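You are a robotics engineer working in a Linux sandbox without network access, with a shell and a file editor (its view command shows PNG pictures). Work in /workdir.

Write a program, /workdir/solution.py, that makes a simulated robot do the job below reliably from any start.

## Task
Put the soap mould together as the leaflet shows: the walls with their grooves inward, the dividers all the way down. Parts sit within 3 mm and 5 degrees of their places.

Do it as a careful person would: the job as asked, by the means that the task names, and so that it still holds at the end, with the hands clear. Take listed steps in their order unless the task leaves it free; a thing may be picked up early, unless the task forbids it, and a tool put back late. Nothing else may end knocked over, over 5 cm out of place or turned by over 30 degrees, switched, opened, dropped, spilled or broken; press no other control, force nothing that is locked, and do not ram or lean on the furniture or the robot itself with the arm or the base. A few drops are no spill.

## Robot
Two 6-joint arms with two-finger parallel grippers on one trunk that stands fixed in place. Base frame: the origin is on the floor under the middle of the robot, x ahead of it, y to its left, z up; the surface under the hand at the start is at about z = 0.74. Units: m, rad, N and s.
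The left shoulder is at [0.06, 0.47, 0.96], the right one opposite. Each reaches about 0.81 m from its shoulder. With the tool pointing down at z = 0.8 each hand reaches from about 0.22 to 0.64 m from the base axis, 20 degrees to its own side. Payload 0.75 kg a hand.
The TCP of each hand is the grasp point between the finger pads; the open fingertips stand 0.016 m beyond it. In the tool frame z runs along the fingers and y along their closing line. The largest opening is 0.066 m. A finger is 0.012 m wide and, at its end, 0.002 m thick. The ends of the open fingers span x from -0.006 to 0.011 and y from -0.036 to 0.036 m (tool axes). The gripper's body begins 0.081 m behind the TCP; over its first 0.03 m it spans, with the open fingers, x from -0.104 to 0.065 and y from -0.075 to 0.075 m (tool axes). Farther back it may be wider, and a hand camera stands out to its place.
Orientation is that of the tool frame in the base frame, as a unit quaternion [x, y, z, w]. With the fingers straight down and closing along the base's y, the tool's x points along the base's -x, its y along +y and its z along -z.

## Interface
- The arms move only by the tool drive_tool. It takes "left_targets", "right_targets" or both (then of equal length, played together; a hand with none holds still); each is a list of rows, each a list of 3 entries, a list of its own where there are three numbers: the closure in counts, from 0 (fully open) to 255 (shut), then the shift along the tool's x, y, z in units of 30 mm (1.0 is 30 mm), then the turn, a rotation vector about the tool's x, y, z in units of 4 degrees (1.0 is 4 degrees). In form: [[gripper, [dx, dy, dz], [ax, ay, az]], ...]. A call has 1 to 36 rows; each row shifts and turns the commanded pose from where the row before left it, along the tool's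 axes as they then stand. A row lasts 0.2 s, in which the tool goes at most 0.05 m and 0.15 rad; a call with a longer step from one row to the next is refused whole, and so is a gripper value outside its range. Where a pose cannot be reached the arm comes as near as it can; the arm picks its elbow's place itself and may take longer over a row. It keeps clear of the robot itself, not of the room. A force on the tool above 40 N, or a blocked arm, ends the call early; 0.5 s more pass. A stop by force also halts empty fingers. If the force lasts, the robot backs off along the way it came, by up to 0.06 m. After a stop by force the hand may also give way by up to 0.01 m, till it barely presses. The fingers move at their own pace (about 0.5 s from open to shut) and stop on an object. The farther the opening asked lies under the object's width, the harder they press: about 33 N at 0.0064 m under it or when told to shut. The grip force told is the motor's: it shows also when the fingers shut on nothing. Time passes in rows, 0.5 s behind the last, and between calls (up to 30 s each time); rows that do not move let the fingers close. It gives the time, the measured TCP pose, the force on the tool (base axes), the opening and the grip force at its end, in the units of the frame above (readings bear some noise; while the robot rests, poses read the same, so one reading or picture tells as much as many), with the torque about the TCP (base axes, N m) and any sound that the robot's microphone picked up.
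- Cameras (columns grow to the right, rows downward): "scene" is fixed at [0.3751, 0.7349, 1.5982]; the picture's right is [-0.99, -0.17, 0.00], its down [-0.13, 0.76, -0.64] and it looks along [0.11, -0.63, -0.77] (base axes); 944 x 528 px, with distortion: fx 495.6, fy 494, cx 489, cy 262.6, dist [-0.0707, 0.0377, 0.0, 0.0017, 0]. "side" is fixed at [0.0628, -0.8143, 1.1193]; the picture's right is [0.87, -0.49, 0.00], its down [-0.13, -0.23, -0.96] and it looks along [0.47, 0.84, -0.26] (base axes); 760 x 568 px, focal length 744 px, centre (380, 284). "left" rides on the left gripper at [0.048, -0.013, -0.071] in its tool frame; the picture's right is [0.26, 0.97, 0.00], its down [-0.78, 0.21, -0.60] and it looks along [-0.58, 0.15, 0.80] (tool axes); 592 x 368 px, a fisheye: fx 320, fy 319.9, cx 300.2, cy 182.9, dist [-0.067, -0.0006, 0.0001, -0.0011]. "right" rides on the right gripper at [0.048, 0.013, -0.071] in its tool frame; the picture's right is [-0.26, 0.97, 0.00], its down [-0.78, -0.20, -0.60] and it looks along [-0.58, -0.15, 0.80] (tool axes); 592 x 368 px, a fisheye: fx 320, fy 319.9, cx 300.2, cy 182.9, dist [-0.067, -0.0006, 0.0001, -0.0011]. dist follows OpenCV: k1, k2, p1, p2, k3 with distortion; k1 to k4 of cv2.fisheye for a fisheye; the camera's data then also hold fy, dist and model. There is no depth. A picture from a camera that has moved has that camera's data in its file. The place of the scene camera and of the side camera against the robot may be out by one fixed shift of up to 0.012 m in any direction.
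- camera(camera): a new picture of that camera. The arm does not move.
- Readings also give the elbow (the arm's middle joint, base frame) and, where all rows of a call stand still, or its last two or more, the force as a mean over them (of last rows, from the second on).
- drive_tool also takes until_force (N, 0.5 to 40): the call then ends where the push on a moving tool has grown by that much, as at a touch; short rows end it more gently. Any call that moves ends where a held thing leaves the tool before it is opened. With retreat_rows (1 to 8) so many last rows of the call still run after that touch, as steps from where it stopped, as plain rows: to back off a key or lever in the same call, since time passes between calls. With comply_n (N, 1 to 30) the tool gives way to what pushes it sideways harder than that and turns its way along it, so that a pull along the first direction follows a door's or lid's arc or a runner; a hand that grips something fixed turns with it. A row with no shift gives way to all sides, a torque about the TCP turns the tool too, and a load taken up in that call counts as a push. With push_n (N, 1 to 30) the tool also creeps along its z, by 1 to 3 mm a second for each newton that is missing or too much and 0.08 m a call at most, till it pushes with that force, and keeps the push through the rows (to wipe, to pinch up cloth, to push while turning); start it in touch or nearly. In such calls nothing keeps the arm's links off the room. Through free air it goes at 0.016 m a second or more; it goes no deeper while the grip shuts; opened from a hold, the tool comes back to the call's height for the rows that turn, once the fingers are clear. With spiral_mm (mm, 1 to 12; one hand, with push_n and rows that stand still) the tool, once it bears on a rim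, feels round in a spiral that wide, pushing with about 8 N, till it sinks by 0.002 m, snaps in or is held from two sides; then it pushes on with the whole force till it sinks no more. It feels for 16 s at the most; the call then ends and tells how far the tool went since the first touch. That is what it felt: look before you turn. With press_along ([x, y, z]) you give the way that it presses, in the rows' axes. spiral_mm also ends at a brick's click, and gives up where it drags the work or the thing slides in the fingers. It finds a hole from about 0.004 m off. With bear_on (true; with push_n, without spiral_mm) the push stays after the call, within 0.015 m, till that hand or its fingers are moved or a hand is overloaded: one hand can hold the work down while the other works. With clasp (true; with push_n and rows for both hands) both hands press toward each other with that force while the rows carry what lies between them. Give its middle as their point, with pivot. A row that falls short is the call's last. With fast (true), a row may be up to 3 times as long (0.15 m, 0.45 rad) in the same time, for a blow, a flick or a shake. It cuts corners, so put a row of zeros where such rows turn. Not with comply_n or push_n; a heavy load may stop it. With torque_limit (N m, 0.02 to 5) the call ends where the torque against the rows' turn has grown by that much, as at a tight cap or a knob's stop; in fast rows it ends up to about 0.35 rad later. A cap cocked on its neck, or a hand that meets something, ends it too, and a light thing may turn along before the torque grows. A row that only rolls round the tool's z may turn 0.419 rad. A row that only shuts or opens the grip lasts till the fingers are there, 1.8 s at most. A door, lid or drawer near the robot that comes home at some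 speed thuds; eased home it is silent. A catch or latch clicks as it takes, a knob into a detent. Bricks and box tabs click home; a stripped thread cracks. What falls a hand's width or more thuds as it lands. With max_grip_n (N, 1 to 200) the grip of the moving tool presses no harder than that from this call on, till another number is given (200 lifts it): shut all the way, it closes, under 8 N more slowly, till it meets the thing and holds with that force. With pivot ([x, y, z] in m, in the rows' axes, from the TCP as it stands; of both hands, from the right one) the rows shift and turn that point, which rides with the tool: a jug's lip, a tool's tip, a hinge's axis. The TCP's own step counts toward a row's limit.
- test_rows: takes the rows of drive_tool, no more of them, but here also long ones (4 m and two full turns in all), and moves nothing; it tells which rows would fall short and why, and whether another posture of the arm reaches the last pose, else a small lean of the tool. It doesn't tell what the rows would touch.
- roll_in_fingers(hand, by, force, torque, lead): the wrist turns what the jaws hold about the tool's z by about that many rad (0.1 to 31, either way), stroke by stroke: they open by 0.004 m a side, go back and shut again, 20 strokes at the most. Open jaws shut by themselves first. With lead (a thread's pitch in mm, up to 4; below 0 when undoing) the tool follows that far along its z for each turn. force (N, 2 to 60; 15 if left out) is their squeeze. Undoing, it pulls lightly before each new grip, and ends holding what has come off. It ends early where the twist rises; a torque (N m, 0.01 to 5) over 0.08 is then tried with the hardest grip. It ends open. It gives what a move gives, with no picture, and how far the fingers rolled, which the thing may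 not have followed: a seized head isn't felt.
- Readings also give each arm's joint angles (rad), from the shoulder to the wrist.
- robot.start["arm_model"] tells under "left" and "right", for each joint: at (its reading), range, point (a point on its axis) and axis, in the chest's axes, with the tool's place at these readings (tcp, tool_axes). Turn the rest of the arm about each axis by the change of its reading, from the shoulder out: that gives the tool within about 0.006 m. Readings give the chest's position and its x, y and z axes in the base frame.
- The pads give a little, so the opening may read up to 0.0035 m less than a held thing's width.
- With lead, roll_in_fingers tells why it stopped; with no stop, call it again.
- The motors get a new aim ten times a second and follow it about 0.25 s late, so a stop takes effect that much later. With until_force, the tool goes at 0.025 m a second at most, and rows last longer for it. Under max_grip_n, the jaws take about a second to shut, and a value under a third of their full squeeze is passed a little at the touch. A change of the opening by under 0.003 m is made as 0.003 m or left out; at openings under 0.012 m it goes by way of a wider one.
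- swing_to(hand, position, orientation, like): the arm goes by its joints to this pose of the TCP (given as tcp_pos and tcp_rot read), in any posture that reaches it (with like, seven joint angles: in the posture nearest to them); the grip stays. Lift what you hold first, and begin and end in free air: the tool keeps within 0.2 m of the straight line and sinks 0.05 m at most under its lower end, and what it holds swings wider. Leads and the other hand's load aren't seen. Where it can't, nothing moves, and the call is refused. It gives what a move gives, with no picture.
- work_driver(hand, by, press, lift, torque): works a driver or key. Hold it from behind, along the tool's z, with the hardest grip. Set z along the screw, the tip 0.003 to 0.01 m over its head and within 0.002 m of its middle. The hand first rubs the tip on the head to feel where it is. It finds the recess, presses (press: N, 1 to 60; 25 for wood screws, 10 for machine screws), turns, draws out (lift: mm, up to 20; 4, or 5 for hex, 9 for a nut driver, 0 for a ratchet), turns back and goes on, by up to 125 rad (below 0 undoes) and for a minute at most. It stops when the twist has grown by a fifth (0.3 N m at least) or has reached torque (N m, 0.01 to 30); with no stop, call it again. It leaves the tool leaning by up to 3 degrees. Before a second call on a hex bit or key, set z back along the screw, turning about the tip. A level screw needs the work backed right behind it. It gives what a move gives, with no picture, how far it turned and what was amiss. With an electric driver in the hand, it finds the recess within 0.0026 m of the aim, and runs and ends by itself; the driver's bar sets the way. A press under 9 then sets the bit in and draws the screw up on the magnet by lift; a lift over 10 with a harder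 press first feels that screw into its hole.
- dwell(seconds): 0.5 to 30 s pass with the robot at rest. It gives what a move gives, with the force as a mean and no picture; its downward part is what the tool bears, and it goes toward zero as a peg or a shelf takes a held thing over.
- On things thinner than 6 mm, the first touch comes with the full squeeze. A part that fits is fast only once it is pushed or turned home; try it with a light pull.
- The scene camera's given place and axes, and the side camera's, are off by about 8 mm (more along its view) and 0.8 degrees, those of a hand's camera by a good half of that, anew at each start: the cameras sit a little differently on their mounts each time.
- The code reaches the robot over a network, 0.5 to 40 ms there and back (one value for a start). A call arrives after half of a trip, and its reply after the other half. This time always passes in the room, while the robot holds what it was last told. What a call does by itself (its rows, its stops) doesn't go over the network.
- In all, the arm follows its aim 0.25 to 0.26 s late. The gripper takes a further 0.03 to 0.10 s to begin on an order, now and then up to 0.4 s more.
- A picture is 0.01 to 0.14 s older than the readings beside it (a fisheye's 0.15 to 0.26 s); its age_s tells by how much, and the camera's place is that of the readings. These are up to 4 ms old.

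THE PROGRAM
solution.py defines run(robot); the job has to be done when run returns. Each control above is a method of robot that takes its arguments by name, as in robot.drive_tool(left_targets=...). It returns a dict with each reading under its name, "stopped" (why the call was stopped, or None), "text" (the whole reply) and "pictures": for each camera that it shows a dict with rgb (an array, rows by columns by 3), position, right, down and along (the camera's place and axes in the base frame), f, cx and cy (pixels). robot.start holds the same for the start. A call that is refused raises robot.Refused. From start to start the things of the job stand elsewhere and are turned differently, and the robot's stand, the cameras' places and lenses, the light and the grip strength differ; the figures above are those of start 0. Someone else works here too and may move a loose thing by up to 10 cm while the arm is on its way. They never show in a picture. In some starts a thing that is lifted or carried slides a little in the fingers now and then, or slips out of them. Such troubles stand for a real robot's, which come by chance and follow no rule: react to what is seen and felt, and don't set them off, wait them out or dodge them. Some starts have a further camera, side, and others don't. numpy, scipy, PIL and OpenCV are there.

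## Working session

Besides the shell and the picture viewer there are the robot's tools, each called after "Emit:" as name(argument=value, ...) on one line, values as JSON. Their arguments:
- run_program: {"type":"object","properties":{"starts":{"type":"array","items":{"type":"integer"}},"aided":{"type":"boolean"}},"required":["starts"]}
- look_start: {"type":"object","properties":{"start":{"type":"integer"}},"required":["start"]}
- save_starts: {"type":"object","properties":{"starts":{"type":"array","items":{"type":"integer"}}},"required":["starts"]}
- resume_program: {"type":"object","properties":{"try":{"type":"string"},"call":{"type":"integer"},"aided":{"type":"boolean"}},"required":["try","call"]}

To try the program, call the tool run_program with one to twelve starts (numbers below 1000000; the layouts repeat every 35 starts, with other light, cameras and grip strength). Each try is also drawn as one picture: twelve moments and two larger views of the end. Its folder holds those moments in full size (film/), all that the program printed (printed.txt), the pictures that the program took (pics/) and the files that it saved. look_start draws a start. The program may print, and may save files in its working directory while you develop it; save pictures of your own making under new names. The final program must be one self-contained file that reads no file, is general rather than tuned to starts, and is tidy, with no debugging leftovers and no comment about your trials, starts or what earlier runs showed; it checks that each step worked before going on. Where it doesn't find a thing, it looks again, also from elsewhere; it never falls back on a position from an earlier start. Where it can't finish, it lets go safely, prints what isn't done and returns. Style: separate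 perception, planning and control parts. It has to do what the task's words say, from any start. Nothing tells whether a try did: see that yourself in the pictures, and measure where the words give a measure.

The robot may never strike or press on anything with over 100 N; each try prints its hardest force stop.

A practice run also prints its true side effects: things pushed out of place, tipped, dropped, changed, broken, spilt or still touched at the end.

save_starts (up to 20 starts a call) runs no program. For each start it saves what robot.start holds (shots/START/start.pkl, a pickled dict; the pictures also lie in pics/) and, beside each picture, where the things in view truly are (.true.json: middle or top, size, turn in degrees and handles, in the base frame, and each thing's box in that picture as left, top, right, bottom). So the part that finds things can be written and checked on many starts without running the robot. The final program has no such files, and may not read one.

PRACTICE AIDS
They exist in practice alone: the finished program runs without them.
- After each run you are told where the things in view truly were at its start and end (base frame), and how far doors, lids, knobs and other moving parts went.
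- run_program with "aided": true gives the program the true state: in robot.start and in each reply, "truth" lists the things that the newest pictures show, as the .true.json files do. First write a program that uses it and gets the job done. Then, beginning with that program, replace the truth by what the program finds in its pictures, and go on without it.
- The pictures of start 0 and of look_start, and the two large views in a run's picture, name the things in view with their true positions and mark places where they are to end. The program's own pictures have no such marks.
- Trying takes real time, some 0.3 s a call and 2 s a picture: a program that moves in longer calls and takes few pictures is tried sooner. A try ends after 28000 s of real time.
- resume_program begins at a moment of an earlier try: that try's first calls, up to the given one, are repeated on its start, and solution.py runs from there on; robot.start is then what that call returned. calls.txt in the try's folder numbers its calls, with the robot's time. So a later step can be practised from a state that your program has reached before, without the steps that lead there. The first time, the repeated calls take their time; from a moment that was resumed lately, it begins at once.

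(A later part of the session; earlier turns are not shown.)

```bash
cd /workdir && cat src/40_clear.py src/42_transfers.py src/44_station.py src/46_sights.py
```

```text
# ============================================================================
# Planning: keeping clear of the things and of the other arm
# ============================================================================

class Terrain:
    """The heights of all that stands on the table, with a narrow and with a wide margin."""

    BODY = np.concatenate(GRIPPER_POINTS)

    def __init__(self, scene, bodies):
        heights = grown(scene.tall, 8 * MM) + np.float32(TABLE_Z)
        heights[Ground.POINTS[..., 0] < PLATFORM_X] = PLATFORM_Z
        for body in bodies:
            for box in body.shape.boxes:
                corners = carry(body.pose, lattice(*box, 1.0))
                cells = Ground.outline(corners)
                heights[cells] = np.maximum(heights[cells], corners[:, 2].max())
        self.narrow, self.wide = grown(heights, 4 * MM), grown(heights, 12 * MM)

    @staticmethod
    def gap(heights, points):
        return (points[..., 2] - heights[Ground.cells(points)]).min(-1)

    def admits(self, tools, opening):
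        """Whether the gripper fits at each of these poses, when it is moved with care."""
        blades = np.concatenate(fingers(FINGER_POINTS, opening))
        return (self.gap(self.narrow, carry(tools, blades)) > 1 * MM) & (self.gap(self.wide, carry(tools, self.BODY)) > 6 * MM)


def hand_points(hand, opening=None):
    """The gripper and its load, in the tool's frame."""
    points = [Terrain.BODY, *fingers(FINGER_POINTS[::3], hand.opening if opening is None else opening)]
    if hand.load is not None:
        points.append(carry(hand.load.seat, lattice(*hand.load.shape.bounds, 15 * MM)))
    return np.concatenate(points)


def arm_points(hand, postures):
    """Points on an arm, its gripper and its load, for each of these postures."""
    return [np.concatenate([*hand.calibration.links(posture), carry(hand.calibration.tool(posture), hand_points(hand))])
            for posture in postures]


def apart(points, others, distance=40 * MM):
    """Whether each of these point sets keeps its distance from all of the others."""
    tree = cKDTree(np.concatenate(others))
    return all(np.isinf(tree.query(some, distance_upper_bound=distance)[0]).all() for some in points)


def joint_line(start, end, step=0.06):
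    """Postures from start to end, which slow down toward both."""
    count = math.ceil(np.max(np.abs(end - start) * [1, 1, 1, 0.7, 0.7, 0.7]) / step) + 1
    shares = np.arange(1, count + 1) / count
    return start + (shares - 0.1 * np.sin(2 * math.pi * shares))[:, None] * (end - start)


class Router:
    """Ways for one hand through free air, while the other stands still."""

    def __init__(self, hand, other, terrain):
        self.hand, self.terrain = hand, terrain
        self.other = arm_points(other, [other.posture])
        self.points = hand_points(hand)
        self.checked = {}

    def clear(self, start, end):
        key = (start.tobytes(), end.tobytes())
        if key not in self.checked:
            line = joint_line(start, end, 0.03)
            tools = self.hand.calibration.tool(np.r_[[start], line])
            gaps = Terrain.gap(self.terrain.wide, carry(tools, self.points))
            from_ends = np.linalg.norm(tools[:, None, :3, 3] - tools[[0, -1], :3, 3], axis=2)
            wanted = np.minimum(25 * MM, (np.maximum(gaps[[0, -1]], 4 * MM) - 4 * MM + 0.25 * from_ends).min(1))
            self.checked[key] = (gaps >= wanted).all() and apart(arm_points(self.hand, line[::-2]), self.other, 30 * MM)
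        return self.checked[key]

    def above(self, posture):
        """Postures that lie higher than this one, some also nearer to the shoulder."""
        tool = self.hand.calibration.tool(posture)
        inward = unit((self.hand.arm.shoulder - tool[:3, 3]) * [1, 1, 0])
        tools = np.array([shifted(tool, up * UP + back * inward) for up, back in
                          ((0.03, 0), (0.07, 0), (0.07, 0.04), (0.13, 0.03), (0.13, 0.12), (0.2, 0.2))])
        postures = self.hand.calibration.posture(tools)
        return list(postures[self.hand.arm.ease(postures) > 0])

    def route(self, goal):
        """The postures of a clear way to the goal, or None."""
        start, home = self.hand.posture, self.hand.home
        ways = [[start, *first, *middle, *last, goal]
                for first in [[]] + [[posture] for posture in self.above(start)] for middle in ([], [home])
                for last in [[]] + [[posture] for posture in self.above(goal)]]
        ways.sort(key=lambda way: np.abs(np.diff(way, axis=0)).max(1).sum() + 0.1 * len(way))
        for way in ways:
            if all(self.clear(a, b) for a, b in zip(way, way[1:])):
                return np.concatenate([joint_line(a, b) for a, b in zip(way, way[1:])])
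        return None
# ============================================================================
# Planning: which hand takes which part, and how
# ============================================================================

class Grasps:
    """Poses of the tool in a part's frame, each with a cost. The fingers lean along the part, if at all."""

    def __init__(self, shape, depth, offsets):
        choices = list(itertools.product(offsets, (-1, 1), (0, math.pi), np.arange(-30, 36, 5) * DEG))
        self.poses = np.array([pointing_down((sign * offset * MM, 0, shape.height - depth * MM), yaw, tilt)
                               for offset, sign, yaw, tilt in choices])
        self.costs = np.array([(offset / 22) ** 2 + (tilt / (18 * DEG)) ** 2 for offset, _, _, tilt in choices])
        self.opening = shape.thickness + 16 * MM
        # A wall that is out of reach otherwise is taken from the side, so that it tips over a little in the grip.
        self.leans = np.array([0, -9, 9, -18, 18] if shape.colour == WALL else [0]) * DEG
        grip = pose((0, 0, shape.height - depth * MM))
        self.tipped = np.array([grip @ pose(turn=(lean, 0, 0)) @ inverse(grip) for lean in self.leans])


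GRASPS = {SIDE_WALL: Grasps(SIDE_WALL, 18, (13, 25, 42)), END_WALL: Grasps(END_WALL, 16, (11, 25, 42, 56)),
          LONG_DIVIDER: Grasps(LONG_DIVIDER, 14, (12, 28)), SHORT_DIVIDER: Grasps(SHORT_DIVIDER, 8, (0, 12))}
HOVER = 70 * MM         # from how far above a grasp the hand looks, and how far it lifts


def strain(hand, tools, lift):
    """A cost for each of these poses of the tool, which grows toward the end of the arm's range."""
    ease = np.minimum(*(hand.arm.ease(hand.calibration.posture(shifted(tools, up * UP))) for up in (0, lift)))
    return np.where(ease > 0.04, 0.25 / (np.maximum(ease, 0) + 0.05), np.inf)


def grasp_strain(hand, shape, poses, terrain=None, lift=HOVER):
    """The strain of each grasp, for a part at each of these poses."""
    tools = np.asarray(poses)[:, None] @ GRASPS[shape].poses
    costs = strain(hand, tools, lift)
    if terrain is not None:
        reached = np.isfinite(costs)
        costs[reached] = np.where(terrain.admits(tools[reached], GRASPS[shape].opening), costs[reached], np.inf)
    return costs


class Transfer:
    """A hand takes a part by a grasp to a goal: its seat in a place of the mould, or a pose on the table."""

    def __init__(self, cost, hand, part, grasp, lean, goal, place=None):
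        self.cost, self.hand, self.part, self.goal, self.place = cost, hand, part, goal, place
        grasps = GRASPS[part.shape]
        self.grasp, self.tipped = grasps.poses[grasp], grasps.tipped[lean]
        self.opening = grasps.opening + 30 * MM * abs(grasps.leans[lean])


class Planner:
    """Chooses the transfers."""

    DETOUR = 15.0       # the cost of setting a part down on the way

    def __init__(self, scene, hands):
        self.scene, self.hands = scene, hands

    def terrain(self, without=()):
        return Terrain(self.scene, [thing for thing in self.scene.things if not thing.held and thing not in without])

    def open_places(self):
        """The places that are still empty, step by step."""
        filled = [part.place for part in self.scene.parts]
        return [places for places in ([place for place in step if place not in filled] for step in STEPS) if places]

    def free_parts(self, shape):
        return [part for part in self.scene.parts if part.shape is shape and part.place is None]

    def pick_costs(self, part):
        """For each hand and grasp: the cost of taking a part from where it is, and the best lean for that."""
        terrain, grasps = self.terrain([part]), GRASPS[part.shape]
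        costs = np.array([grasp_strain(hand, part.shape, part.pose @ grasps.tipped, terrain) for hand in self.hands])
        costs += grasps.costs + 60 * np.abs(grasps.leans)[:, None]
        return costs.min(1), costs.argmin(1)

    def place_costs(self, place, base, terrain):
        """For each hand, seat and grasp: the cost of filling a place, with the base at this pose."""
        return np.array([2 * grasp_strain(hand, place.shape, base @ place.seats, terrain, place.entry + 25 * MM)
                         for hand in self.hands])

    def direct(self, part, place):
        picks, leans = self.pick_costs(part)
        costs = picks[:, None] + self.place_costs(place, self.scene.base.pose, self.terrain([part]))
        hand, seat, grasp = np.unravel_index(costs.argmin(), costs.shape)
        return Transfer(costs.min(), self.hands[hand], part, grasp, leans[hand, grasp], place.seats[seat], place)

    def spots(self, part, taken):
        """Poses on the table where a wall can stand with room round it."""
        taken = grown(np.uint8(taken | ~self.scene.floor), 24 * MM) > 0
        x, y, yaw = np.meshgrid(np.arange(0.24, 0.63, 0.035), np.arange(-0.56, 0.57, 0.04), np.arange(8) * math.pi / 4)
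        poses = flat_pose(x.ravel(), y.ravel(), TABLE_Z, yaw.ravel())
        return poses[~taken[Ground.cells(carry(poses, lattice(*part.shape.bounds, 20 * MM)))].any(1)]

    def aside(self, part, places, base, keep_free=False):
        """The transfer of a wall to a spot on the table from which it goes best into one of these places."""
        terrain, grasps, (picks, leans) = self.terrain([part]), GRASPS[part.shape], self.pick_costs(part)
        ends = np.min([self.place_costs(place, base, Terrain(self.scene, ())) for place in places], axis=(0, 2))

        def costs_via(spots, terrain):
            there = np.array([grasp_strain(hand, part.shape, spots, terrain) for hand in self.hands])
            onward = (there + (grasps.costs + ends)[:, None]).min((0, 2))
            return picks[:, None] + there + onward[:, None]

        spots = self.spots(part, (terrain.narrow > TABLE_Z + 1 * MM) | keep_free)
        if not len(spots):
            raise Trouble(f"there is no room to set a {part} down")
        spots = spots[np.argsort(costs_via(spots, None).min((0, 2)))[:40]]
        costs = costs_via(spots, terrain)
        hand, spot, grasp = np.unravel_index(costs.argmin(), costs.shape)
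        return Transfer(costs.min(), self.hands[hand], part, grasp, leans[hand, grasp], spots[spot])

    def next_transfer(self):
        """The transfer that best begins what is left of the present step."""
        places = self.open_places()[0]
        parts = self.free_parts(places[0].shape)
        table = {(part, place): self.direct(part, place) for part in parts for place in places}
        limit = 2 * self.DETOUR if places[0].shape.colour == WALL else 1e6
        pairs = min(([table[pair] for pair in zip(order, places)] for order in itertools.permutations(parts)),
                    key=lambda transfers: sum(min(transfer.cost, limit) for transfer in transfers))
        best = min(pairs, key=lambda transfer: transfer.cost)
        if best.cost > self.DETOUR and best.part.shape.colour == WALL:
            for pair in pairs:
                detour = self.aside(pair.part, [pair.place], self.scene.base.pose)
                if detour.cost + self.DETOUR / 3 < best.cost:
                    return detour
        if np.isinf(best.cost):
            raise Trouble(f"no hand can bring a {best.part} to its place")
        return best
# ============================================================================
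# Planning: sliding the base to where both hands reach all of it
# ============================================================================

def base_at(ways):
    """Poses of the base for rows of (x, y, yaw)."""
    return flat_pose(ways[..., 0], ways[..., 1], TABLE_Z, ways[..., 2])


class Slide:
    """A way for the base, and the walls that stand in it."""

    def __init__(self, poses, obstacles, cost):
        self.poses, self.obstacles, self.cost = poses, obstacles, cost

    def swept(self, base):
        return np.any([Ground.outline(base.corners(where), 8 * MM) for where in self.poses], 0)


class Stations:
    """Chooses where the base is to stand and how it gets there."""

    NEAR_EDGE = 0.192
    ROOM = 16 * MM
    OUTLINE = lattice(BASE.bounds[0], BASE.bounds[1] * [1, 1, 0], 14 * MM)

    def __init__(self, planner):
        self.planner, self.scene = planner, planner.scene
        rim = self.OUTLINE[(np.abs(self.OUTLINE[:, :2]) > BASE.bounds[1, :2] - 1e-6).any(1)]
        self.rim = np.unique(rim, axis=0)
        self.bare = Terrain(self.scene, ())
        self.picks = {shape: self.pick_costs(shape) for shape in GRASPS}
        self.rows, self.costs = self.candidates()

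    def pick_costs(self, shape):
        """For each hand and grasp: the cost of getting the parts of a shape, walls also by way of the table."""
        parts = self.planner.free_parts(shape)
        costs = np.array([self.planner.pick_costs(part)[0] for part in parts] or [np.zeros((2, 1))])
        if shape.colour == PLASTIC:
            return costs.max(0)
        detour = np.where(costs.min(2, keepdims=True) < Planner.DETOUR, Planner.DETOUR / 3, Planner.DETOUR)
        return np.minimum(costs, GRASPS[shape].costs + detour).mean(0)

    def cost(self, base):
        """How awkward it is to fill the empty places with the base at this pose."""
        return sum((self.picks[place.shape][:, None] + self.planner.place_costs(place, base, self.bare)).min()
                   for step in self.planner.open_places() for place in step)

    def candidates(self):
        """Rows of (x, y, yaw) near the robot, and their costs."""
        rows = []
        for y, yaw in itertools.product(np.arange(0.02, 0.075, 0.01), np.array([-6, 0, 6, 90]) * DEG):
            rows.append((self.NEAR_EDGE - (self.rim @ about_z(yaw)[0]).min(), y, yaw))
        costs = np.array([self.cost(base_at(np.array(row))) for row in rows])
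        best = np.argsort(costs)[:(costs < costs.min() + 4).sum()]
        return np.array(rows)[best], costs[best]

    def well_placed(self):
        return self.cost(self.scene.base.pose) < self.costs.min(initial=np.inf) + 4.5

    def distances(self):
        """Maps of the distance from what must stay, and from each wall that stands on the table."""
        scene = self.scene
        walls = [thing for thing in scene.standing() if thing.shape.colour == WALL]
        fixed = (scene.tall > 0) | (Ground.POINTS[..., 0] < self.NEAR_EDGE - self.ROOM - Ground.STEP)
        for thing in scene.group(scene.rack):
            fixed |= Ground.outline(thing.corners())
        return walls, [ndimage.distance_transform_edt(~cells) * Ground.STEP
                       for cells in [fixed] + [Ground.outline(wall.corners()) for wall in walls]]

    def ways(self, start, end):
        """The straight way, and ways that do all their turning at one spot: each as four corners."""
        ways = [np.linspace(start, end, 4)]
        for x, y in itertools.product(np.arange(0.31, 0.56, 0.03), np.arange(-0.15, 0.16, 0.03)):
            ways.append([start, (x, y, start[2]), (x, y, end[2]), end])
        return np.array(ways)

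    def best_slide(self):
        """The best way to a good station; its obstacles have to be set aside first."""
        start = np.r_[self.scene.base.pose[:2, 3], yaw_of(self.scene.base.pose)]
        walls, distances = self.distances()
        wanted = [min(self.ROOM, chart[Ground.cells(carry(base_at(start), self.rim))].min() - 3 * MM) for chart in distances]
        best = Slide(None, [], np.inf)
        for station, cost in zip(self.rows, self.costs):
            if cost > best.cost:
                break
            corners = self.ways(start, np.r_[station[:2], start[2] + wrap(station[2] - start[2], math.pi)])
            rows = np.linspace(corners[:, :-1], corners[:, 1:], 10, axis=2).reshape(len(corners), -1, 3)
            cells = Ground.cells(carry(base_at(rows), self.rim))
            gaps = np.array([chart[cells].min(2) for chart in distances])
            blocked = gaps.min(2) < np.array(wanted)[:, None]
            lengths = (np.linalg.norm(np.diff(corners, axis=1) * [1, 1, 0.2], axis=2)).sum(1)
            tight = np.where(blocked[..., None], 0, np.maximum(30 * MM - gaps, 0))[1:].sum(0).mean(1)
            costs = np.where(blocked[0], np.inf, cost + 4 * blocked.sum(0) + 10 * lengths + 100 * tight)
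            way = costs.argmin()
            if costs[way] < best.cost:
                steps = [np.linspace(a, b, 2 + int(np.linalg.norm((b - a) * [1, 1, 0.2]) / (12 * MM)))[1:]
                         for a, b in zip(corners[way], corners[way, 1:]) if np.abs(b - a).max() > 1e-3]
                best = Slide(base_at(np.concatenate([[start]] + steps)),
                             [wall for wall, hit in zip(walls, blocked[1:, way]) if hit], costs[way])
        if best.poses is None:
            raise Trouble("the base cannot be slid within reach")
        return best


class PinGrasps:
    """Chooses how the two hands hold the base by its pins along a way."""

    OPENING = 28 * MM
    CHOICES = list(itertools.product(range(4), np.arange(24) * 15 * DEG, np.array([0, 12, 24, 33]) * DEG))
    POSES = np.array([pointing_down(PINS[pin] - 10 * MM * UP, yaw, tilt) for pin, yaw, tilt in CHOICES])

    def __init__(self, planner):
        self.hands, self.terrain = planner.hands, planner.terrain([planner.scene.base])

    def options(self, hand, poses):
        """For each grasp: how many of the poses it can follow, and its cost up to each of them."""
        tools = poses[None] @ self.POSES[:, None]
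        costs = strain(hand, tools, HOVER / 2)
        costs[:, 0] = strain(hand, tools[:, 0], HOVER)
        costs += np.array([(tilt / (30 * DEG)) ** 2 for _, _, tilt in self.CHOICES])[:, None]
        roll = hand.calibration.posture(tools)[..., 5]
        costs[:, 1:][np.abs(np.diff(roll)) > 1] = np.inf
        reached = np.isfinite(np.maximum.accumulate(costs, 1))
        costs[reached] = np.where(self.terrain.admits(tools[reached], self.OPENING), costs[reached], np.inf)
        return np.maximum.accumulate(costs, 1)

    def best(self, poses):
        """The grasps of both hands, and the first part of the way, which they can follow."""
        left, right = (self.options(hand, poses) for hand in self.hands)
        wrists = carry(self.POSES, [[0, 0, -0.12]])[:, 0]
        crowding = (0.25 / (np.linalg.norm(wrists[:, None] - wrists, axis=2) + 1e-3)) ** 6
        for end in [*range(len(poses) - 1, 2, -2), min(2, len(poses) - 1)]:
            costs = left[:, end, None] + right[:, end] + crowding
            for pair in np.argsort(costs, axis=None)[:120:3]:
                grasps = self.POSES[list(np.unravel_index(pair, costs.shape))]
                if costs.flat[pair] < 9 and self.keep_apart(grasps, poses[:end + 1]):
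                    return dict(zip(self.hands, grasps)), poses[:end + 1]
        raise Trouble("the hands cannot both hold the base")

    def keep_apart(self, grasps, poses):
        for where in poses[::-4]:
            a, b = (arm_points(hand, [hand.calibration.posture(where @ grasp)]) for hand, grasp in zip(self.hands, grasps))
            if not apart(a, b, 50 * MM):
                return False
        return True
# ============================================================================
# Planning: from where the idle hand watches
# ============================================================================

def sight_poses(hand, lens, target):
    """Poses of the tool from which its camera has the target in the part of the picture that the fingers leave free."""
    ray = lens.rays(np.array([lens.centre[0], 0.26 * lens.height]))
    across = unit(np.cross([0, 1, 0], ray))
    to_camera = np.array([across, np.cross(ray, across), ray])
    x, y, _ = target - hand.arm.shoulder
    poses = []
    for turn, dip, distance, roll in itertools.product(
            np.arange(-4, 5) * 22 * DEG, np.array([28, 41, 54]) * DEG, (0.2, 0.26, 0.33), np.arange(4) * math.pi / 2):
        camera = np.eye(4)
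        camera[:3, :3] = about_z(math.atan2(y, x) + turn) @ about_y(math.pi / 2 + dip) @ about_z(roll)
        camera[:3, 3] = target - distance * camera[:3, 2]
        camera[:3, :3] = camera[:3, :3] @ to_camera
        poses.append(camera @ inverse(hand.calibration.mount))
    return np.array(poses)


class Sights:
    """Ranks the postures from which one hand can watch the other put a part into the mould."""

    TOLERANCE = np.array([2.0, 2.0, 2.5]) * MM
    TRIED = 45

    def __init__(self, planner, eyes, watcher, transfer):
        self.scene, self.eyes, self.watcher, self.worker = planner.scene, eyes, watcher, transfer.hand
        self.terrain, self.part, self.place = planner.terrain(), transfer.part, transfer.place
        self.seat = self.scene.base.pose @ transfer.goal
        self.postures = [self.worker.calibration.posture(shifted(self.seat, up * UP) @ inverse(self.part.seat))
                         for up in (self.place.entry + 3 * MM, 0, self.place.entry + 25 * MM)]

    def reachable(self):
        hand, lens = self.watcher, self.eyes.latest[self.watcher].lens
        tools = sight_poses(hand, lens, self.seat[:3, 3] + 45 * MM * UP)
        postures = hand.calibration.posture(tools)
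        gaps = Terrain.gap(self.terrain.wide, carry(tools, hand_points(hand, FULL_OPENING)))
        postures = postures[(hand.arm.ease(postures) > 0.12) & (gaps > 25 * MM)]
        worker = arm_points(self.worker, self.postures)
        postures = [posture for posture in postures if apart(arm_points(hand, [posture]), worker, 50 * MM)]
        return [postures[k] for k in np.random.default_rng(0).permutation(len(postures))[:self.TRIED]]

    def doubt(self, posture):
        """How uncertain the ends of the part would be against the base, as seen from here."""
        arms = {self.watcher: (posture, FULL_OPENING), self.worker: (self.postures[0], self.worker.opening)}
        view = HandView(self.watcher, copy.copy(self.eyes.latest[self.watcher]), arms)
        view.reset()
        part, mould = Body(shifted(self.seat, (self.place.entry + 3 * MM) * UP), self.part.shape), self.scene.group(self.scene.base)
        fit = Fit([view], [part] + mould, [view.tie(), grip_tie(None, part, part.pose)] + resting_ties(mould))
        fit.edges = [Edges(view, fit.bodies, step=2 * Edges.STEP)]
        fit.information = fit.equations(1.0, assume_seen=True)[0]
        spread = fit.spread(part, self.scene.base, part.shape.bounds * [1, 0, 0]) / self.TOLERANCE
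        along = np.abs(self.seat[:3, 0] @ self.scene.base.pose[:3, :3])
        return np.linalg.norm(spread * (1 + 1.5 * along))

    def ranked(self):
        return sorted(self.reachable(), key=self.doubt)
```

```bash
cd /workdir && cat src/50_hands.py src/52_steps.py src/54_insert.py src/60_job.py dev/hook.py dev/build.sh
```

```text
# ============================================================================
# Control: moving the hands
# ============================================================================

class Trouble(Exception):
    """A step did not turn out as planned; the job looks round again and goes on from what it finds."""


class Hand:
    """One arm with its gripper and camera.

    The joints stick, so each rests short of its aim by a lag that depends on the way it last moved.
    The hand learns these lags and adds them to its aims."""

    LAGS = np.array([[-3, -36, 3, -2, -9, -5], [3, 8, 11, 3, 0, 4]]) * 1e-3     # moving down, moving up

    def __init__(self, name, start):
        self.name, self.arm = name, Arm(name, start)
        tool = pose(start[name + "_tcp_pos"], Rotation.from_quat(start[name + "_tcp_rot"]).as_rotvec())
        self.calibration = Calibration(self.arm, inverse(tool) @ camera_pose(start["pictures"][name]))
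        self.read(start)
        self.aim = self.arm.solve(tool)
        self.home = self.arm.solve(pointing_down((0.30, 0.40 * self.arm.side, 1.0), -30 * DEG * self.arm.side))
        self.lags = self.LAGS.copy()
        self.closure = 0
        self.load = None                # the thing that it holds
        self.correction = np.zeros(6)   # from the calibrated pose to the one last seen in a picture

    def read(self, readings):
        self.posture = self.arm.posture(readings)
        self.opening = readings[self.name + "_width"]
        self.force = np.array(readings[self.name + "_wrist_force"])

    @property
    def tool(self):
        return nudged(self.calibration.tool(self.posture), self.correction)

    def posture_for(self, tool):
        return self.calibration.posture(nudged(tool, -self.correction))

    def line_to(self, tool, step):
        """The postures along a straight line to this pose."""
        start = self.tool
        way = difference(tool, start)
        count = max(1, math.ceil(max(np.linalg.norm(way[:3]), 0.3 * np.linalg.norm(way[3:])) / step))
        path = np.array([self.posture_for(halfway(start, tool, k / count)) for k in range(1, count + 1)])
        if np.isnan(path).any() or (path < self.arm.low).any() or (path > self.arm.high).any():
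            raise Trouble(f"the {self.name} hand cannot reach along a line")
        return path

    def aims_along(self, path):
        """The aims that take the joints through these postures, after one that only takes up the lags."""
        lag, last, aims = self.aim - self.posture, self.posture, []
        self.runs = np.zeros(6)
        for posture in path:
            step = posture - last
            self.runs = np.where(step * self.runs < 0, 0, self.runs) + step
            lag = np.where(np.abs(self.runs) > 1e-3, np.where(self.runs > 0, self.lags[1], self.lags[0]), lag)
            if not aims:
                aims.append(self.aim + 0.8 * (last + lag - self.aim))
            aims.append(np.clip(posture + lag, self.arm.low + 0.005, self.arm.high - 0.005))
            last = posture
        return aims

    def learn_lags(self):
        """After a free move: note the lag of each joint that has surely come to slide."""
        miss = self.aim - self.posture - np.where(self.runs > 0, self.lags[1], self.lags[0])
        slid = np.abs(self.runs) > 0.008 + np.maximum(miss * np.sign(self.runs), 0)
        for row, way in zip(self.lags, (self.runs < 0, self.runs > 0)):
            row += np.where(slid & way, 0.7 * miss, 0)

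    def row(self, start, end):
        step = inverse(self.arm.tool(start)) @ self.arm.tool(end)
        return [self.closure, (step[:3, 3] / 0.03).tolist(), (rotation_vector(step[:3, :3]) / (4 * DEG)).tolist()]

    def rows_needed(self, start, end):
        way = difference(self.arm.tool(end), self.arm.tool(start))
        return max(1, math.ceil(max(np.linalg.norm(way[:3]) / 0.044, np.linalg.norm(way[3:]) / 0.135)))


class Motion:
    """Sends the hands' moves to the robot."""

    MOST_ROWS, REST_ROWS = 36, 2

    def __init__(self, robot):
        self.robot = robot
        self.hands = [Hand(name, robot.start) for name in ("left", "right")]

    def other(self, hand):
        return self.hands[hand is self.hands[0]]

    def read(self, reply):
        for hand in self.hands:
            hand.read(reply)
        return reply

    def drive(self, aims, **options):
        """Take each of these hands through its list of aims, and let them come to rest."""
        ways = {hand: [hand.aim] for hand in aims}
        for k in range(max(map(len, aims.values())) + self.REST_ROWS):
            ahead = [some[min(k, len(some) - 1)] for some in aims.values()]
            count = max(hand.rows_needed(ways[hand][-1], aim) for hand, aim in zip(aims, ahead))
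            for way, aim in zip(ways.values(), ahead):
                way.extend(np.linspace(way[-1], aim, count + 1)[1:])
        for first in range(0, len(next(iter(ways.values()))) - 1, self.MOST_ROWS):
            parts = {hand: way[first:first + self.MOST_ROWS + 1] for hand, way in ways.items()}
            rows = {hand.name + "_targets": [hand.row(a, b) for a, b in zip(part, part[1:])]
                    for hand, part in parts.items()}
            reply = self.read(self.robot.drive_tool(**rows, **options))
            for hand, part in parts.items():
                hand.aim = hand.posture + hand.LAGS.mean(0) if reply["stopped"] else part[-1]
            if reply["stopped"]:
                raise Trouble(f"a move was stopped: {reply['stopped']}")

    def follow(self, paths, free=True):
        """Move each of these hands through its postures; 'free' tells that nothing will hold them back."""
        self.drive({hand: hand.aims_along(path) for hand, path in paths.items()})
        if free:
            for hand in paths:
                hand.learn_lags()

    def straight(self, hand, tool, step=10 * MM, free=True):
        self.follow({hand: hand.line_to(tool, step)}, free)

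    def relax(self, hands):
        """Take back the aims to where the hands have got to, so that they press on nothing."""
        self.drive({hand: list(np.linspace(hand.aim, hand.posture + hand.lags.mean(0), 4)[1:]) for hand in hands})

    def set_fingers(self, hands, opening):
        """Open the fingers this far; 0 shuts them on what lies between them."""
        closure = int(round(255 * (1 - opening / FULL_OPENING)))
        if any(hand.closure != closure for hand in hands):
            for hand in hands:
                hand.closure = closure
            self.drive({hand: [hand.aim] * 2 for hand in hands})
# ============================================================================
# Control: the single steps
# ============================================================================

class Steps:
    """Looking round, taking, setting down and sliding, each with its checks."""

    SWEEP = ((0.34, 0.36, 0, -25), (0.42, 0.46, -120, -25), (0.5, 0.44, -90, -25),      # x, y, yaw and tilt, for the left
             (0.5, 0.30, -60, -10), (0.5, 0.22, -60, 5), (0.26, 0.22, -30, -10))

    def __init__(self, robot):
        self.motion, self.scene = Motion(robot), Scene()
        self.hands = self.motion.hands
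        self.eyes, self.planner = Eyes(robot, self.hands, self.scene), Planner(self.scene, self.hands)

    def try_travel(self, hand, posture):
        path = Router(hand, self.motion.other(hand), self.planner.terrain()).route(posture)
        if path is not None:
            hand.correction = np.zeros(6)
            self.motion.follow({hand: path})
        return path is not None

    def park(self, hand):
        if np.abs(hand.posture - hand.home).max() > 0.1 and not self.try_travel(hand, hand.home):
            raise Trouble(f"the {hand.name} hand finds no way back")

    def travel(self, hand, tool):
        posture = hand.calibration.posture(tool)
        if np.isnan(posture).any() or not self.try_travel(hand, posture):
            raise Trouble(f"the {hand.name} hand finds no clear way")

    def rise(self, hand, height, free=True):
        """Go straight up, or as far as the arm gets."""
        for share in (1, 0.8, 0.6, 0.4):
            tool = shifted(hand.tool, share * height * UP)
            if hand.arm.ease(hand.posture_for(tool)) > -0.1:
                return self.motion.straight(hand, tool, free=free)

    def look_round(self):
        """Take both cameras over the table and find all things anew."""
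        for hand in self.hands:
            self.park(hand)
        self.motion.set_fingers([hand for hand in self.hands if hand.load is None], FULL_OPENING)
        views = []
        for x, y, yaw, tilt in self.SWEEP:
            self.motion.follow({hand: joint_line(hand.posture, hand.calibration.posture(pointing_down(
                (x, hand.arm.side * y, 1.05), hand.arm.side * yaw * DEG, tilt * DEG)), 0.09) for hand in self.hands})
            views += self.eyes.views(self.hands)
        self.motion.follow({hand: joint_line(hand.posture, hand.home, 0.09) for hand in self.hands})
        lost = self.eyes.survey(views)
        if lost:
            raise Trouble("not found: " + ", ".join(map(str, lost)))

    def close_in(self, targets, wanted):
        """Bring open hands down onto their grasps, which are given in the frame of the wanted thing."""
        hands = list(targets)
        for above in (22 * MM, 0, 0):
            goals = {hand: shifted(wanted.pose @ targets[hand], above * UP) for hand in hands}
            misses = [np.abs(difference(goals[hand], hand.tool)[:3] @ goals[hand][:3, :3]) for hand in hands]
            if np.max(misses) < 1.5 * MM:
                break
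            self.motion.follow({hand: hand.line_to(goals[hand], 8 * MM) for hand in hands})
            self.eyes.look(hands, [wanted], (6, 3))

    def check_grip(self, hand, thickness):
        if not thickness - 3.7 * MM < hand.opening < thickness + 1.5 * MM or hand.opening < 1.2 * MM:
            raise Trouble(f"the {hand.name} hand's fingers are {hand.opening / MM:.1f} mm apart")

    def take(self, transfer):
        hand, part = transfer.hand, transfer.part
        target = transfer.tipped @ transfer.grasp
        self.park(self.motion.other(hand))
        self.travel(hand, shifted(part.pose @ target, HOVER * UP))
        self.motion.set_fingers([hand], FULL_OPENING)
        fit = self.eyes.look([hand], [part])
        if part.shape.colour == WALL and faces_wrong_way(fit.views, part):
            part.pose = turned_round(part.pose)
            raise Trouble(f"the {part} faces the other way")
        self.motion.set_fingers([hand], transfer.opening)
        self.close_in({hand: target}, part)
        seen = inverse(part.pose @ transfer.tipped) @ hand.tool
        self.motion.set_fingers([hand], 0)
        self.check_grip(hand, part.shape.thickness)
        hand.load, part.carrier = part, hand
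        part.seat = inverse(shifted(transfer.grasp, (seen - transfer.grasp)[:3, 3] * [1, 0, 1]))
        self.rise(hand, HOVER, free=False)
        self.check_grip(hand, part.shape.thickness)

    def let_go(self, hand, carrier=None, seat=None):
        part = hand.load
        part.pose = hand.tool @ part.seat
        self.motion.set_fingers([hand], GRASPS[part.shape].opening)
        hand.load, part.carrier, part.seat = None, carrier, seat
        self.rise(hand, 60 * MM)
        self.motion.set_fingers([hand], FULL_OPENING)

    def set_down(self, transfer):
        hand, part = transfer.hand, transfer.part
        self.travel(hand, shifted(transfer.goal, HOVER * UP) @ inverse(part.seat))
        for above, step in ((12 * MM, 10 * MM), (-3 * MM, 3 * MM)):
            self.motion.straight(hand, shifted(transfer.goal, above * UP) @ inverse(part.seat), step, free=above > 0)
        self.check_grip(hand, part.shape.thickness)
        self.let_go(hand)
        self.eyes.look([hand], [part])

    def slide_base(self, grasps, way):
        """Pinch two pins of the base and draw it along the way."""
        base = self.scene.base
        for hand in self.hands:
            self.park(hand)
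        for hand, grasp in grasps.items():
            self.travel(hand, shifted(base.pose @ grasp, HOVER * UP))
        self.motion.set_fingers(self.hands, FULL_OPENING)
        self.eyes.look(self.hands, [base])
        self.motion.set_fingers(self.hands, PinGrasps.OPENING)
        self.close_in(grasps, base)
        self.motion.set_fingers(self.hands, 0)
        for hand in self.hands:
            self.check_grip(hand, 8 * MM)
        grips = {hand: inverse(base.pose) @ hand.tool for hand in self.hands}
        lead = {hand: np.zeros(3) for hand in self.hands}
        for poses in np.array_split(way[1:], math.ceil(len(way) / 7)) + [way[-1:]]:
            paths = {hand: hand.posture_for(shifted(poses @ grip, lead[hand])) for hand, grip in grips.items()}
            if any(np.isnan(path).any() for path in paths.values()):
                break
            self.motion.follow(paths, free=False)
            for hand, grip in grips.items():
                self.check_grip(hand, 8 * MM)
                lead[hand] = np.clip(lead[hand] + 0.8 * (poses[-1] @ grip - hand.tool)[:3, 3], -15 * MM, 15 * MM) * [1, 1, 0]
        self.scene.put(base, self.base_between(grips))
        self.motion.relax(self.hands)
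        self.motion.set_fingers(self.hands, PinGrasps.OPENING)
        self.motion.follow({hand: hand.line_to(shifted(hand.tool, HOVER / 2 * UP), 10 * MM) for hand in self.hands})
        self.motion.set_fingers(self.hands, FULL_OPENING)
        self.eyes.look(self.hands, [base])

    @staticmethod
    def base_between(grips):
        """The pose of the base, from the two hands that hold it."""
        on_base = np.array([carry(grip, PAD) for grip in grips.values()])
        in_room = np.array([carry(hand.tool, PAD) for hand in grips])
        yaw = np.subtract(*(math.atan2(*(pair[0] - pair[1])[1::-1]) for pair in (in_room, on_base)))
        x, y, _ = in_room.mean(0) - about_z(yaw) @ on_base.mean(0)
        return flat_pose(x, y, TABLE_Z, yaw)
# ============================================================================
# Control: putting a part into the mould
# ============================================================================

class Insertion:
    """One hand lowers a part into its place while the other hand's camera watches."""

    def __init__(self, steps, transfer):
        self.steps, self.transfer = steps, transfer
        self.motion, self.eyes, self.base = steps.motion, steps.eyes, steps.scene.base
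        self.hand, self.part, self.entry = transfer.hand, transfer.part, transfer.place.entry
        self.watcher = steps.motion.other(self.hand)

    @property
    def seat(self):
        return self.base.pose @ self.transfer.goal

    def misses(self):
        """How far the part's two lower ends lie from their seats: along the part, across it and upward."""
        ends = self.part.shape.bounds * [1, 0, 0]
        return carry(inverse(self.seat) @ self.part.pose, ends) - ends

    def tool_at(self, height):
        return shifted(self.seat, height * UP) @ inverse(self.part.seat)

    def look(self, reaches=(6, 3)):
        self.steps.check_grip(self.hand, self.part.shape.thickness)
        self.eyes.look([self.watcher, self.hand], [self.part, self.base], reaches)
        return self.misses()

    def post_watcher(self):
        self.motion.set_fingers([self.watcher], FULL_OPENING)
        for posture in Sights(self.steps.planner, self.eyes, self.watcher, self.transfer).ranked()[:6]:
            if self.steps.try_travel(self.watcher, posture):
                return
        raise Trouble(f"the {self.watcher.name} hand finds nowhere to watch from")

    def line_up(self):
        """Bring the part to just above where it engages."""
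        for gap in (9, 3, 3, 3):
            self.motion.straight(self.hand, self.tool_at(self.entry + gap * MM), 4 * MM)
            misses = np.abs(self.look())
            if gap == 3 and (misses[:, :2] < [0.6 * MM, 1.0 * MM]).all():
                break

    def lower(self, height, step):
        self.motion.straight(self.hand, self.tool_at(height), step, free=False)
        return self.look()[:, 2]

    def run(self):
        self.steps.travel(self.hand, self.tool_at(self.entry + 25 * MM))
        self.post_watcher()
        self.look((20, 10, 5, 3))
        for _ in range(4):
            self.line_up()
            if self.lower(self.entry - 7 * MM, 2 * MM).max() < self.entry - 3 * MM:
                break
        else:
            raise Trouble(f"the {self.part} does not go in")
        if self.lower(-3 * MM, 4 * MM).max() > 1.5 * MM:
            self.lower(-7 * MM, 4 * MM)
        self.motion.relax([self.hand])
        self.part.place = self.transfer.place
        self.steps.let_go(self.hand, self.base, self.transfer.goal)
        self.eyes.look([self.watcher, self.hand], [self.part, self.base], (6, 3))
# ============================================================================
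# The job
# ============================================================================

class Job:
    """Puts the mould together, looking round anew whenever a step has not turned out as planned."""

    def __init__(self, robot):
        self.steps = Steps(robot)
        self.scene, self.planner = self.steps.scene, self.steps.planner

    def carry_out(self, transfer):
        self.steps.take(transfer)
        if transfer.place is None:
            self.steps.set_down(transfer)
        else:
            Insertion(self.steps, transfer).run()

    def bring_base_near(self):
        for _ in range(10):
            stations = Stations(self.planner)
            if stations.well_placed():
                return
            slide = stations.best_slide()
            if slide.obstacles:
                self.carry_out(min((self.planner.aside(
                    wall, [place for place in PLACES if place.shape is wall.shape], slide.poses[-1],
                    slide.swept(self.scene.base)) for wall in slide.obstacles), key=lambda transfer: transfer.cost))
            else:
                self.steps.slide_base(*PinGrasps(self.planner).best(slide.poses))
        raise Trouble("the base does not come within reach")

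    def run(self):
        self.steps.look_round()
        self.bring_base_near()
        while self.planner.open_places():
            self.carry_out(self.planner.next_transfer())
        for hand in self.steps.hands:
            self.steps.park(hand)


def run(robot):
    Job(robot).run()


# ---- development harness ----
import pickle as _pickle, traceback as _tb, time as _time, os as _os
np.set_printoptions(precision=2, suppress=True, linewidth=200)
_F=[None]; _R=[None]; _N=[0]
def note(*a): print('[%d]'%(len(_R[0].log)-1),*a,file=_F[0],flush=True)
class Rec:
    def __init__(s, robot):
        s.r=robot; s.log=[('start',{},robot.start)]; s.Refused=robot.Refused; s.start=robot.start
    def __getattr__(s,n):
        def f(**k):
            o=getattr(s.r,n)(**k); s.log.append((n,k,o))
            if o.get('stopped'): note('STOPPED',o['stopped'])
            for l in o['text'].split('\n'):
                if 'sound' in l.lower() or 'hear' in l.lower(): note('SOUND',l[:200])
            return o
        return f
    def save(s): _pickle.dump(s.log,open('log.pkl','wb'))
def _draw(view,edges,scale=1.5):
    im=cv2.resize(view.picture.rgb.astype(np.uint8),None,fx=scale,fy=scale,interpolation=cv2.INTER_CUBIC)
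    b=cv2.resize(view.picture.blind,im.shape[1::-1])>0; im[b]=im[b]//4*3+np.array([0,0,40],np.uint8)
    if edges is not None and len(edges):
        miss,sure=edges.misses(1.0); uv=view.project(edges.world())
        for p,m,s in zip(uv,miss,sure):
            cv2.circle(im,tuple(np.rint(((p+.5)*scale-.5)*16).astype(int)),14,(0,0,255) if s>.4 and abs(m)<1.2 else (255,0,255),-1,cv2.LINE_AA,4)
    return im
def _wrap(cls,name,before=None,after=None):
    f=getattr(cls,name)
    def g(self,*a,**k):
        if before: before(self,*a,**k)
        r=f(self,*a,**k)
        if after: after(self,r,*a,**k)
        return r
    setattr(cls,name,g)
_LAST=[None]
_wrap(Fit,'solve',after=lambda s,r,*a,**k:_LAST.__setitem__(0,s))
_look0=Eyes.look
def _look(self,hands,wanted,*a,**k):
    try: return _look0(self,hands,wanted,*a,**k)
    finally:
        f=_LAST[0]; n=len(_R[0].log)-1
        cv2.imwrite('look%03d.jpg'%n,np.hstack([_draw(v,e) for v,e in zip(f.views,f.edges)])[:,:,::-1],[cv2.IMWRITE_JPEG_QUALITY,92])
        note('  look',' '.join('%s %d/%d'%(str(t)[:5],*f.support(t)) for t in wanted),'corr',' '.join('%s%s'%(h.name[0],np.round(h.correction[:3]*1000,1)) for h in hands))
Eyes.look=_look
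def _desc(t): return '%s %s %s c%.1f off%.0f tilt%.0f lean%.0f'%(t.hand.name,t.part,PLACES.index(t.place) if t.place else 'ASIDE %s'%t.goal[:2,3],t.cost,carry(t.grasp,PAD)[0]*1000,math.asin(t.grasp[0,2])/DEG,math.asin(t.tipped[2,1])/DEG)
_wrap(Steps,'take',before=lambda s,t:note('TAKE',_desc(t)),after=lambda s,r,t:note('  taken w%.1f'%(t.hand.opening*1000),'grip',(inverse(t.part.seat)-t.grasp)[:3,3]*1000))
_wrap(Steps,'slide_base',before=lambda s,g,w:note('SLIDE',w[0][:2,3],'%.0f'%(yaw_of(w[0])/DEG),'->',w[-1][:2,3],'%.0f'%(yaw_of(w[-1])/DEG)),after=lambda s,r,g,w:note('  slid, off by',(s.scene.base.pose-w[-1])[:2,3]*1000,'%.1f'%(wrap(yaw_of(s.scene.base.pose)-yaw_of(w[-1]))/DEG)))
_wrap(Steps,'close_in',after=lambda s,r,T,w:note('  closed in',*[difference(w.pose@g,h.tool)[:3]@(w.pose@g)[:3,:3]*1000 for h,g in T.items()]))
_wrap(Steps,'look_round',before=lambda s:note('LOOK ROUND'))
def _il(s,r,*a):
    g=difference(inverse(s.part.seat),s.transfer.grasp); f=_LAST[0]; sp=f.spread(s.part,s.base,s.part.shape.bounds*[1,0,0]).max(0)
    note('    miss x%.1f y%.1f,%.1f z%.1f,%.1f'%(r[0,0]*1000,*(r[:,1]*1000),*((r[:,2]-s.entry)*1000)),'roll%.1f'%(math.asin((inverse(s.seat)@s.part.pose)[2,1])/DEG),'grip',np.round(g[:3]*1000,1),np.round(g[3:]/DEG,1),'sd',sp*1000,'F',np.round(s.hand.force))
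_wrap(Insertion,'look',after=_il)
_wrap(Insertion,'run',after=lambda s,r:note('  PLACED',np.round(s.misses()*1000,1).tolist()))
_run0=run
def run(robot):
    _R[0]=r=Rec(robot); _F[0]=open('notes.txt','w'); t0=_time.time()
    try: _run0(r)
    except Exception as e: note('EXC',_tb.format_exc()); print('EXC',repr(e))
    finally:
        note('real %.0f s, cpu %.0f s'%(_time.time()-t0,_time.process_time())); r.save()
#!/bin/bash
# build.sh [extra files]: joins the sources into solution.py
cd /workdir; python3 - "$@" <<'PY'
import glob,sys
parts=[open(f).read().strip('\n') for f in sorted(glob.glob('src/*.py'))+sys.argv[1:]]
open('solution.py','w').write('\n\n\n'.join(parts)+'\n')
PY
python3 -c "import solution" && wc -l solution.py
```

```bash
cd /workdir && cat dev/pre.py dev/s6.py dev/mont.py; ls runs/010_start0 runs/010_start0/pics | head -60; cat runs/010_start0/notes.txt
```

```text
import sys,pickle,json,glob,time; sys.path.insert(0,'dev')
for f in sorted(glob.glob('src/*.py')): exec(compile(open(f).read(),f,'exec'))
from mont import pics,mont
np.set_printoptions(precision=3,suppress=True,linewidth=200)
def cam_pose(p):
    C=np.eye(4); C[:3,:3]=Rotation.from_matrix(np.c_[p['right'],p['down'],p['along']]).as_matrix(); C[:3,3]=p['position']; return C
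def tcp_pose(o,h):
    T=np.eye(4); T[:3,:3]=Rotation.from_quat(o[h+'_tcp_rot']).as_matrix(); T[:3,3]=o[h+'_tcp_pos']; return T
def truth(s):
    th={}
    for f in sorted(glob.glob(f'shots/{s%35}/pics/*.true.json')):
        for t in json.load(open(f))['things']: th[(t['name'],tuple(t['centre']))]=t
    return list(th.values())
KIND={'soap mould base':BASE,'long side wall':SIDE_WALL,'short end wall':END_WALL,'long divider':LONG_DIVIDER,'short divider':SHORT_DIVIDER,'divider rack':RACK}
def tpose(t): return flat_pose(t['centre'][0],t['centre'][1],t['foot_top_z'][0],t['yaw']*DEG)
def draw(view,edges=None,scale=1.5,bodies=None):
    im=cv2.resize(view.picture.rgb.astype(np.uint8),None,fx=scale,fy=scale,interpolation=cv2.INTER_CUBIC)
    b=cv2.resize(view.picture.blind,im.shape[1::-1])>0; im[b]=im[b]//2+np.array([0,0,70],np.uint8)
    if edges is not None and len(edges):
        miss,sure=edges.misses(1.0); uv=view.project(edges.world())
        for p,m,s in zip(uv,miss,sure):
            cv2.circle(im,tuple(np.rint(((p+.5)*scale-.5)*16).astype(int)),16,(0,0,255) if s>.4 and abs(m)<1.2 else (255,0,255),-1,cv2.LINE_AA,4)
    return im
def compare(scene,T):
    out=[]
    for th in scene.things:
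        c=[tpose(t) for t in T if KIND.get(t['name']) is th.shape]
        if not c: out.append(f'{th}: -'); continue
        P=min(c,key=lambda P:np.linalg.norm(P[:3,3]-th.pose[:3,3])); d=difference(th.pose,P)
        out.append('%s %.0f,%.0f,%.0f %.1f'%(str(th)[:6],*(d[:3]*1000),wrap(yaw_of(th.pose)-yaw_of(P),2*math.pi if th.shape.colour==WALL or th.shape is RACK else math.pi)/DEG))
    return ' | '.join(out)
exec(open('dev/pre.py').read())
def load(run):
    log=pickle.load(open(f'{run}/log.pkl','rb')); start=log[0][2]
    hands=[Hand(n,start) for n in ('left','right')]; H={h.name:h for h in hands}; casts={}; views=[]
    for cam,p,last,tr,i in pics(run):
        if cam not in H: continue
        for h in hands: h.read(last)
        h=H[cam]; pic=Picture(p,casts.get(h)); casts[h]=pic.cast; views.append(HandView(h,pic,hands))
    T={}
    for n,k,o in log:
        for t in o.get('truth',[]): T[(t['name'],tuple(t['centre']))]=t
    return hands,views,list(T.values())
if __name__=='__main__':
  tr0=Finder.trial; f0=Finder.find
  def trial(self,th,w):
    r=tr0(self,th,w); print('%d/%.2f'%r[:2],end=' '); return r
  def find(self,th,h=None):
    print(str(th)[:4],end=':'); r=f0(self,th,h); print('' if r else 'LOST',end='; '); return r
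  Finder.trial=trial; Finder.find=find
  for s in eval(sys.argv[1]):
    run=glob.glob(f'runs/*_start{s}')[-1]; hands,views,T=load(run); sc=Scene(); E=Eyes(None,hands,sc); t0=time.time(); print(s,end=' ')
    lost=E.survey(views[:12]); print('%.0fs'%(time.time()-t0)); print('  ',compare(sc,T).split(' | long d')[0])
    res=np.array([difference(v.body.pose,v.hand.calibration.tool(v.posture)) for v in views[:12]]); print('   res max',np.abs(res[:,:3]).max(0)*1000,np.abs(res[:,3:]).max(0)/DEG,end=' ')
    print([(round(float(groove_contrast(views[:12],w,w.pose)),2),round(float(groove_contrast(views[:12],w,turned_round(w.pose))),2)) for w in sc.parts[:4]],end=' ')
    for v in views[12:0]:
        v.reset(); f=Fit([v],sc.things,[v.tie()]).solve((14,6,3)); d=difference(v.body.pose,v.hand.calibration.tool(v.posture)); print('val',np.round(d[:3]*1000,1),np.round(d[3:]/DEG,2),f.support(),end=' ')
    print()
    pickle.dump((hands,views,sc,T),open(run+'/cal.pkl','wb'))
import sys,pickle,cv2,numpy as np
def pics(run):
    log=pickle.load(open(f'{run}/log.pkl','rb')); out=[]; last=log[0][2]
    for i,(n,k,o) in enumerate(log):
        if isinstance(o,dict) and 'left_tcp_pos' in o: last=o
        if n=='camera': out.append((k['camera'],o['pictures'][k['camera']],last,o.get('truth'),i))
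    return out
def mont(ims,cols,fn,scale=1,labels=None):
    h,w=368,592; T=[]
    for i,im in enumerate(ims):
        im=np.ascontiguousarray(cv2.resize(im,(int(w*scale),int(h*scale)),interpolation=cv2.INTER_AREA if scale<=1 else cv2.INTER_CUBIC)[:,:,::-1])
        cv2.putText(im,str(labels[i] if labels else i),(5,22),0,0.7,(0,255,255),2); T.append(im)
    while len(T)%cols: T.append(np.zeros_like(T[0]))
    cv2.imwrite(fn,np.vstack([np.hstack(T[i:i+cols]) for i in range(0,len(T),cols)]))
if __name__=='__main__':
    P=pics(sys.argv[1]); idx=eval(sys.argv[2]) if len(sys.argv)>2 else range(len(P)); idx=[i for i in idx if i<len(P)]
    mont([P[i][1]['rgb'] for i in idx],int(sys.argv[3]) if len(sys.argv)>3 else 3,'v/m.png',float(sys.argv[4]) if len(sys.argv)>4 else 1,idx); print(len(P))
runs/010_start0:
calls.txt
film
film.png
log.pkl
notes.txt
pics
printed.txt
solution.py

runs/010_start0/pics:
000_left.json
000_left.png
000_right.json
000_right.png
000_scene.json
000_scene.png
000_side.json
000_side.png
006_left.json
006_left.png
007_right.json
007_right.png
011_left.json
011_left.png
012_right.json
012_right.png
015_left.json
015_left.png
016_right.json
016_right.png
020_left.json
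020_left.png
021_right.json
021_right.png
025_left.json
025_left.png
026_right.json
026_right.png
030_left.json
030_left.png
031_right.json
031_right.png
[0] LOOK ROUND
[27] EXC Traceback (most recent call last):
  File "solution.py", line 2126, in run
    try: _run0(r)
         ~~~~~^^^
  File "solution.py", line 2067, in run
    Job(robot).run()
    ~~~~~~~~~~~~~~^^
  File "solution.py", line 2059, in run
    self.bring_base_near()
    ~~~~~~~~~~~~~~~~~~~~^^
  File "solution.py", line 2048, in bring_base_near
    slide = stations.best_slide()
  File "solution.py", line 1566, in best_slide
    raise Trouble("the base cannot be slid within reach")
<run_path>.Trouble: the base cannot be slid within reach

[27] real 40 s, cpu 12 s
```

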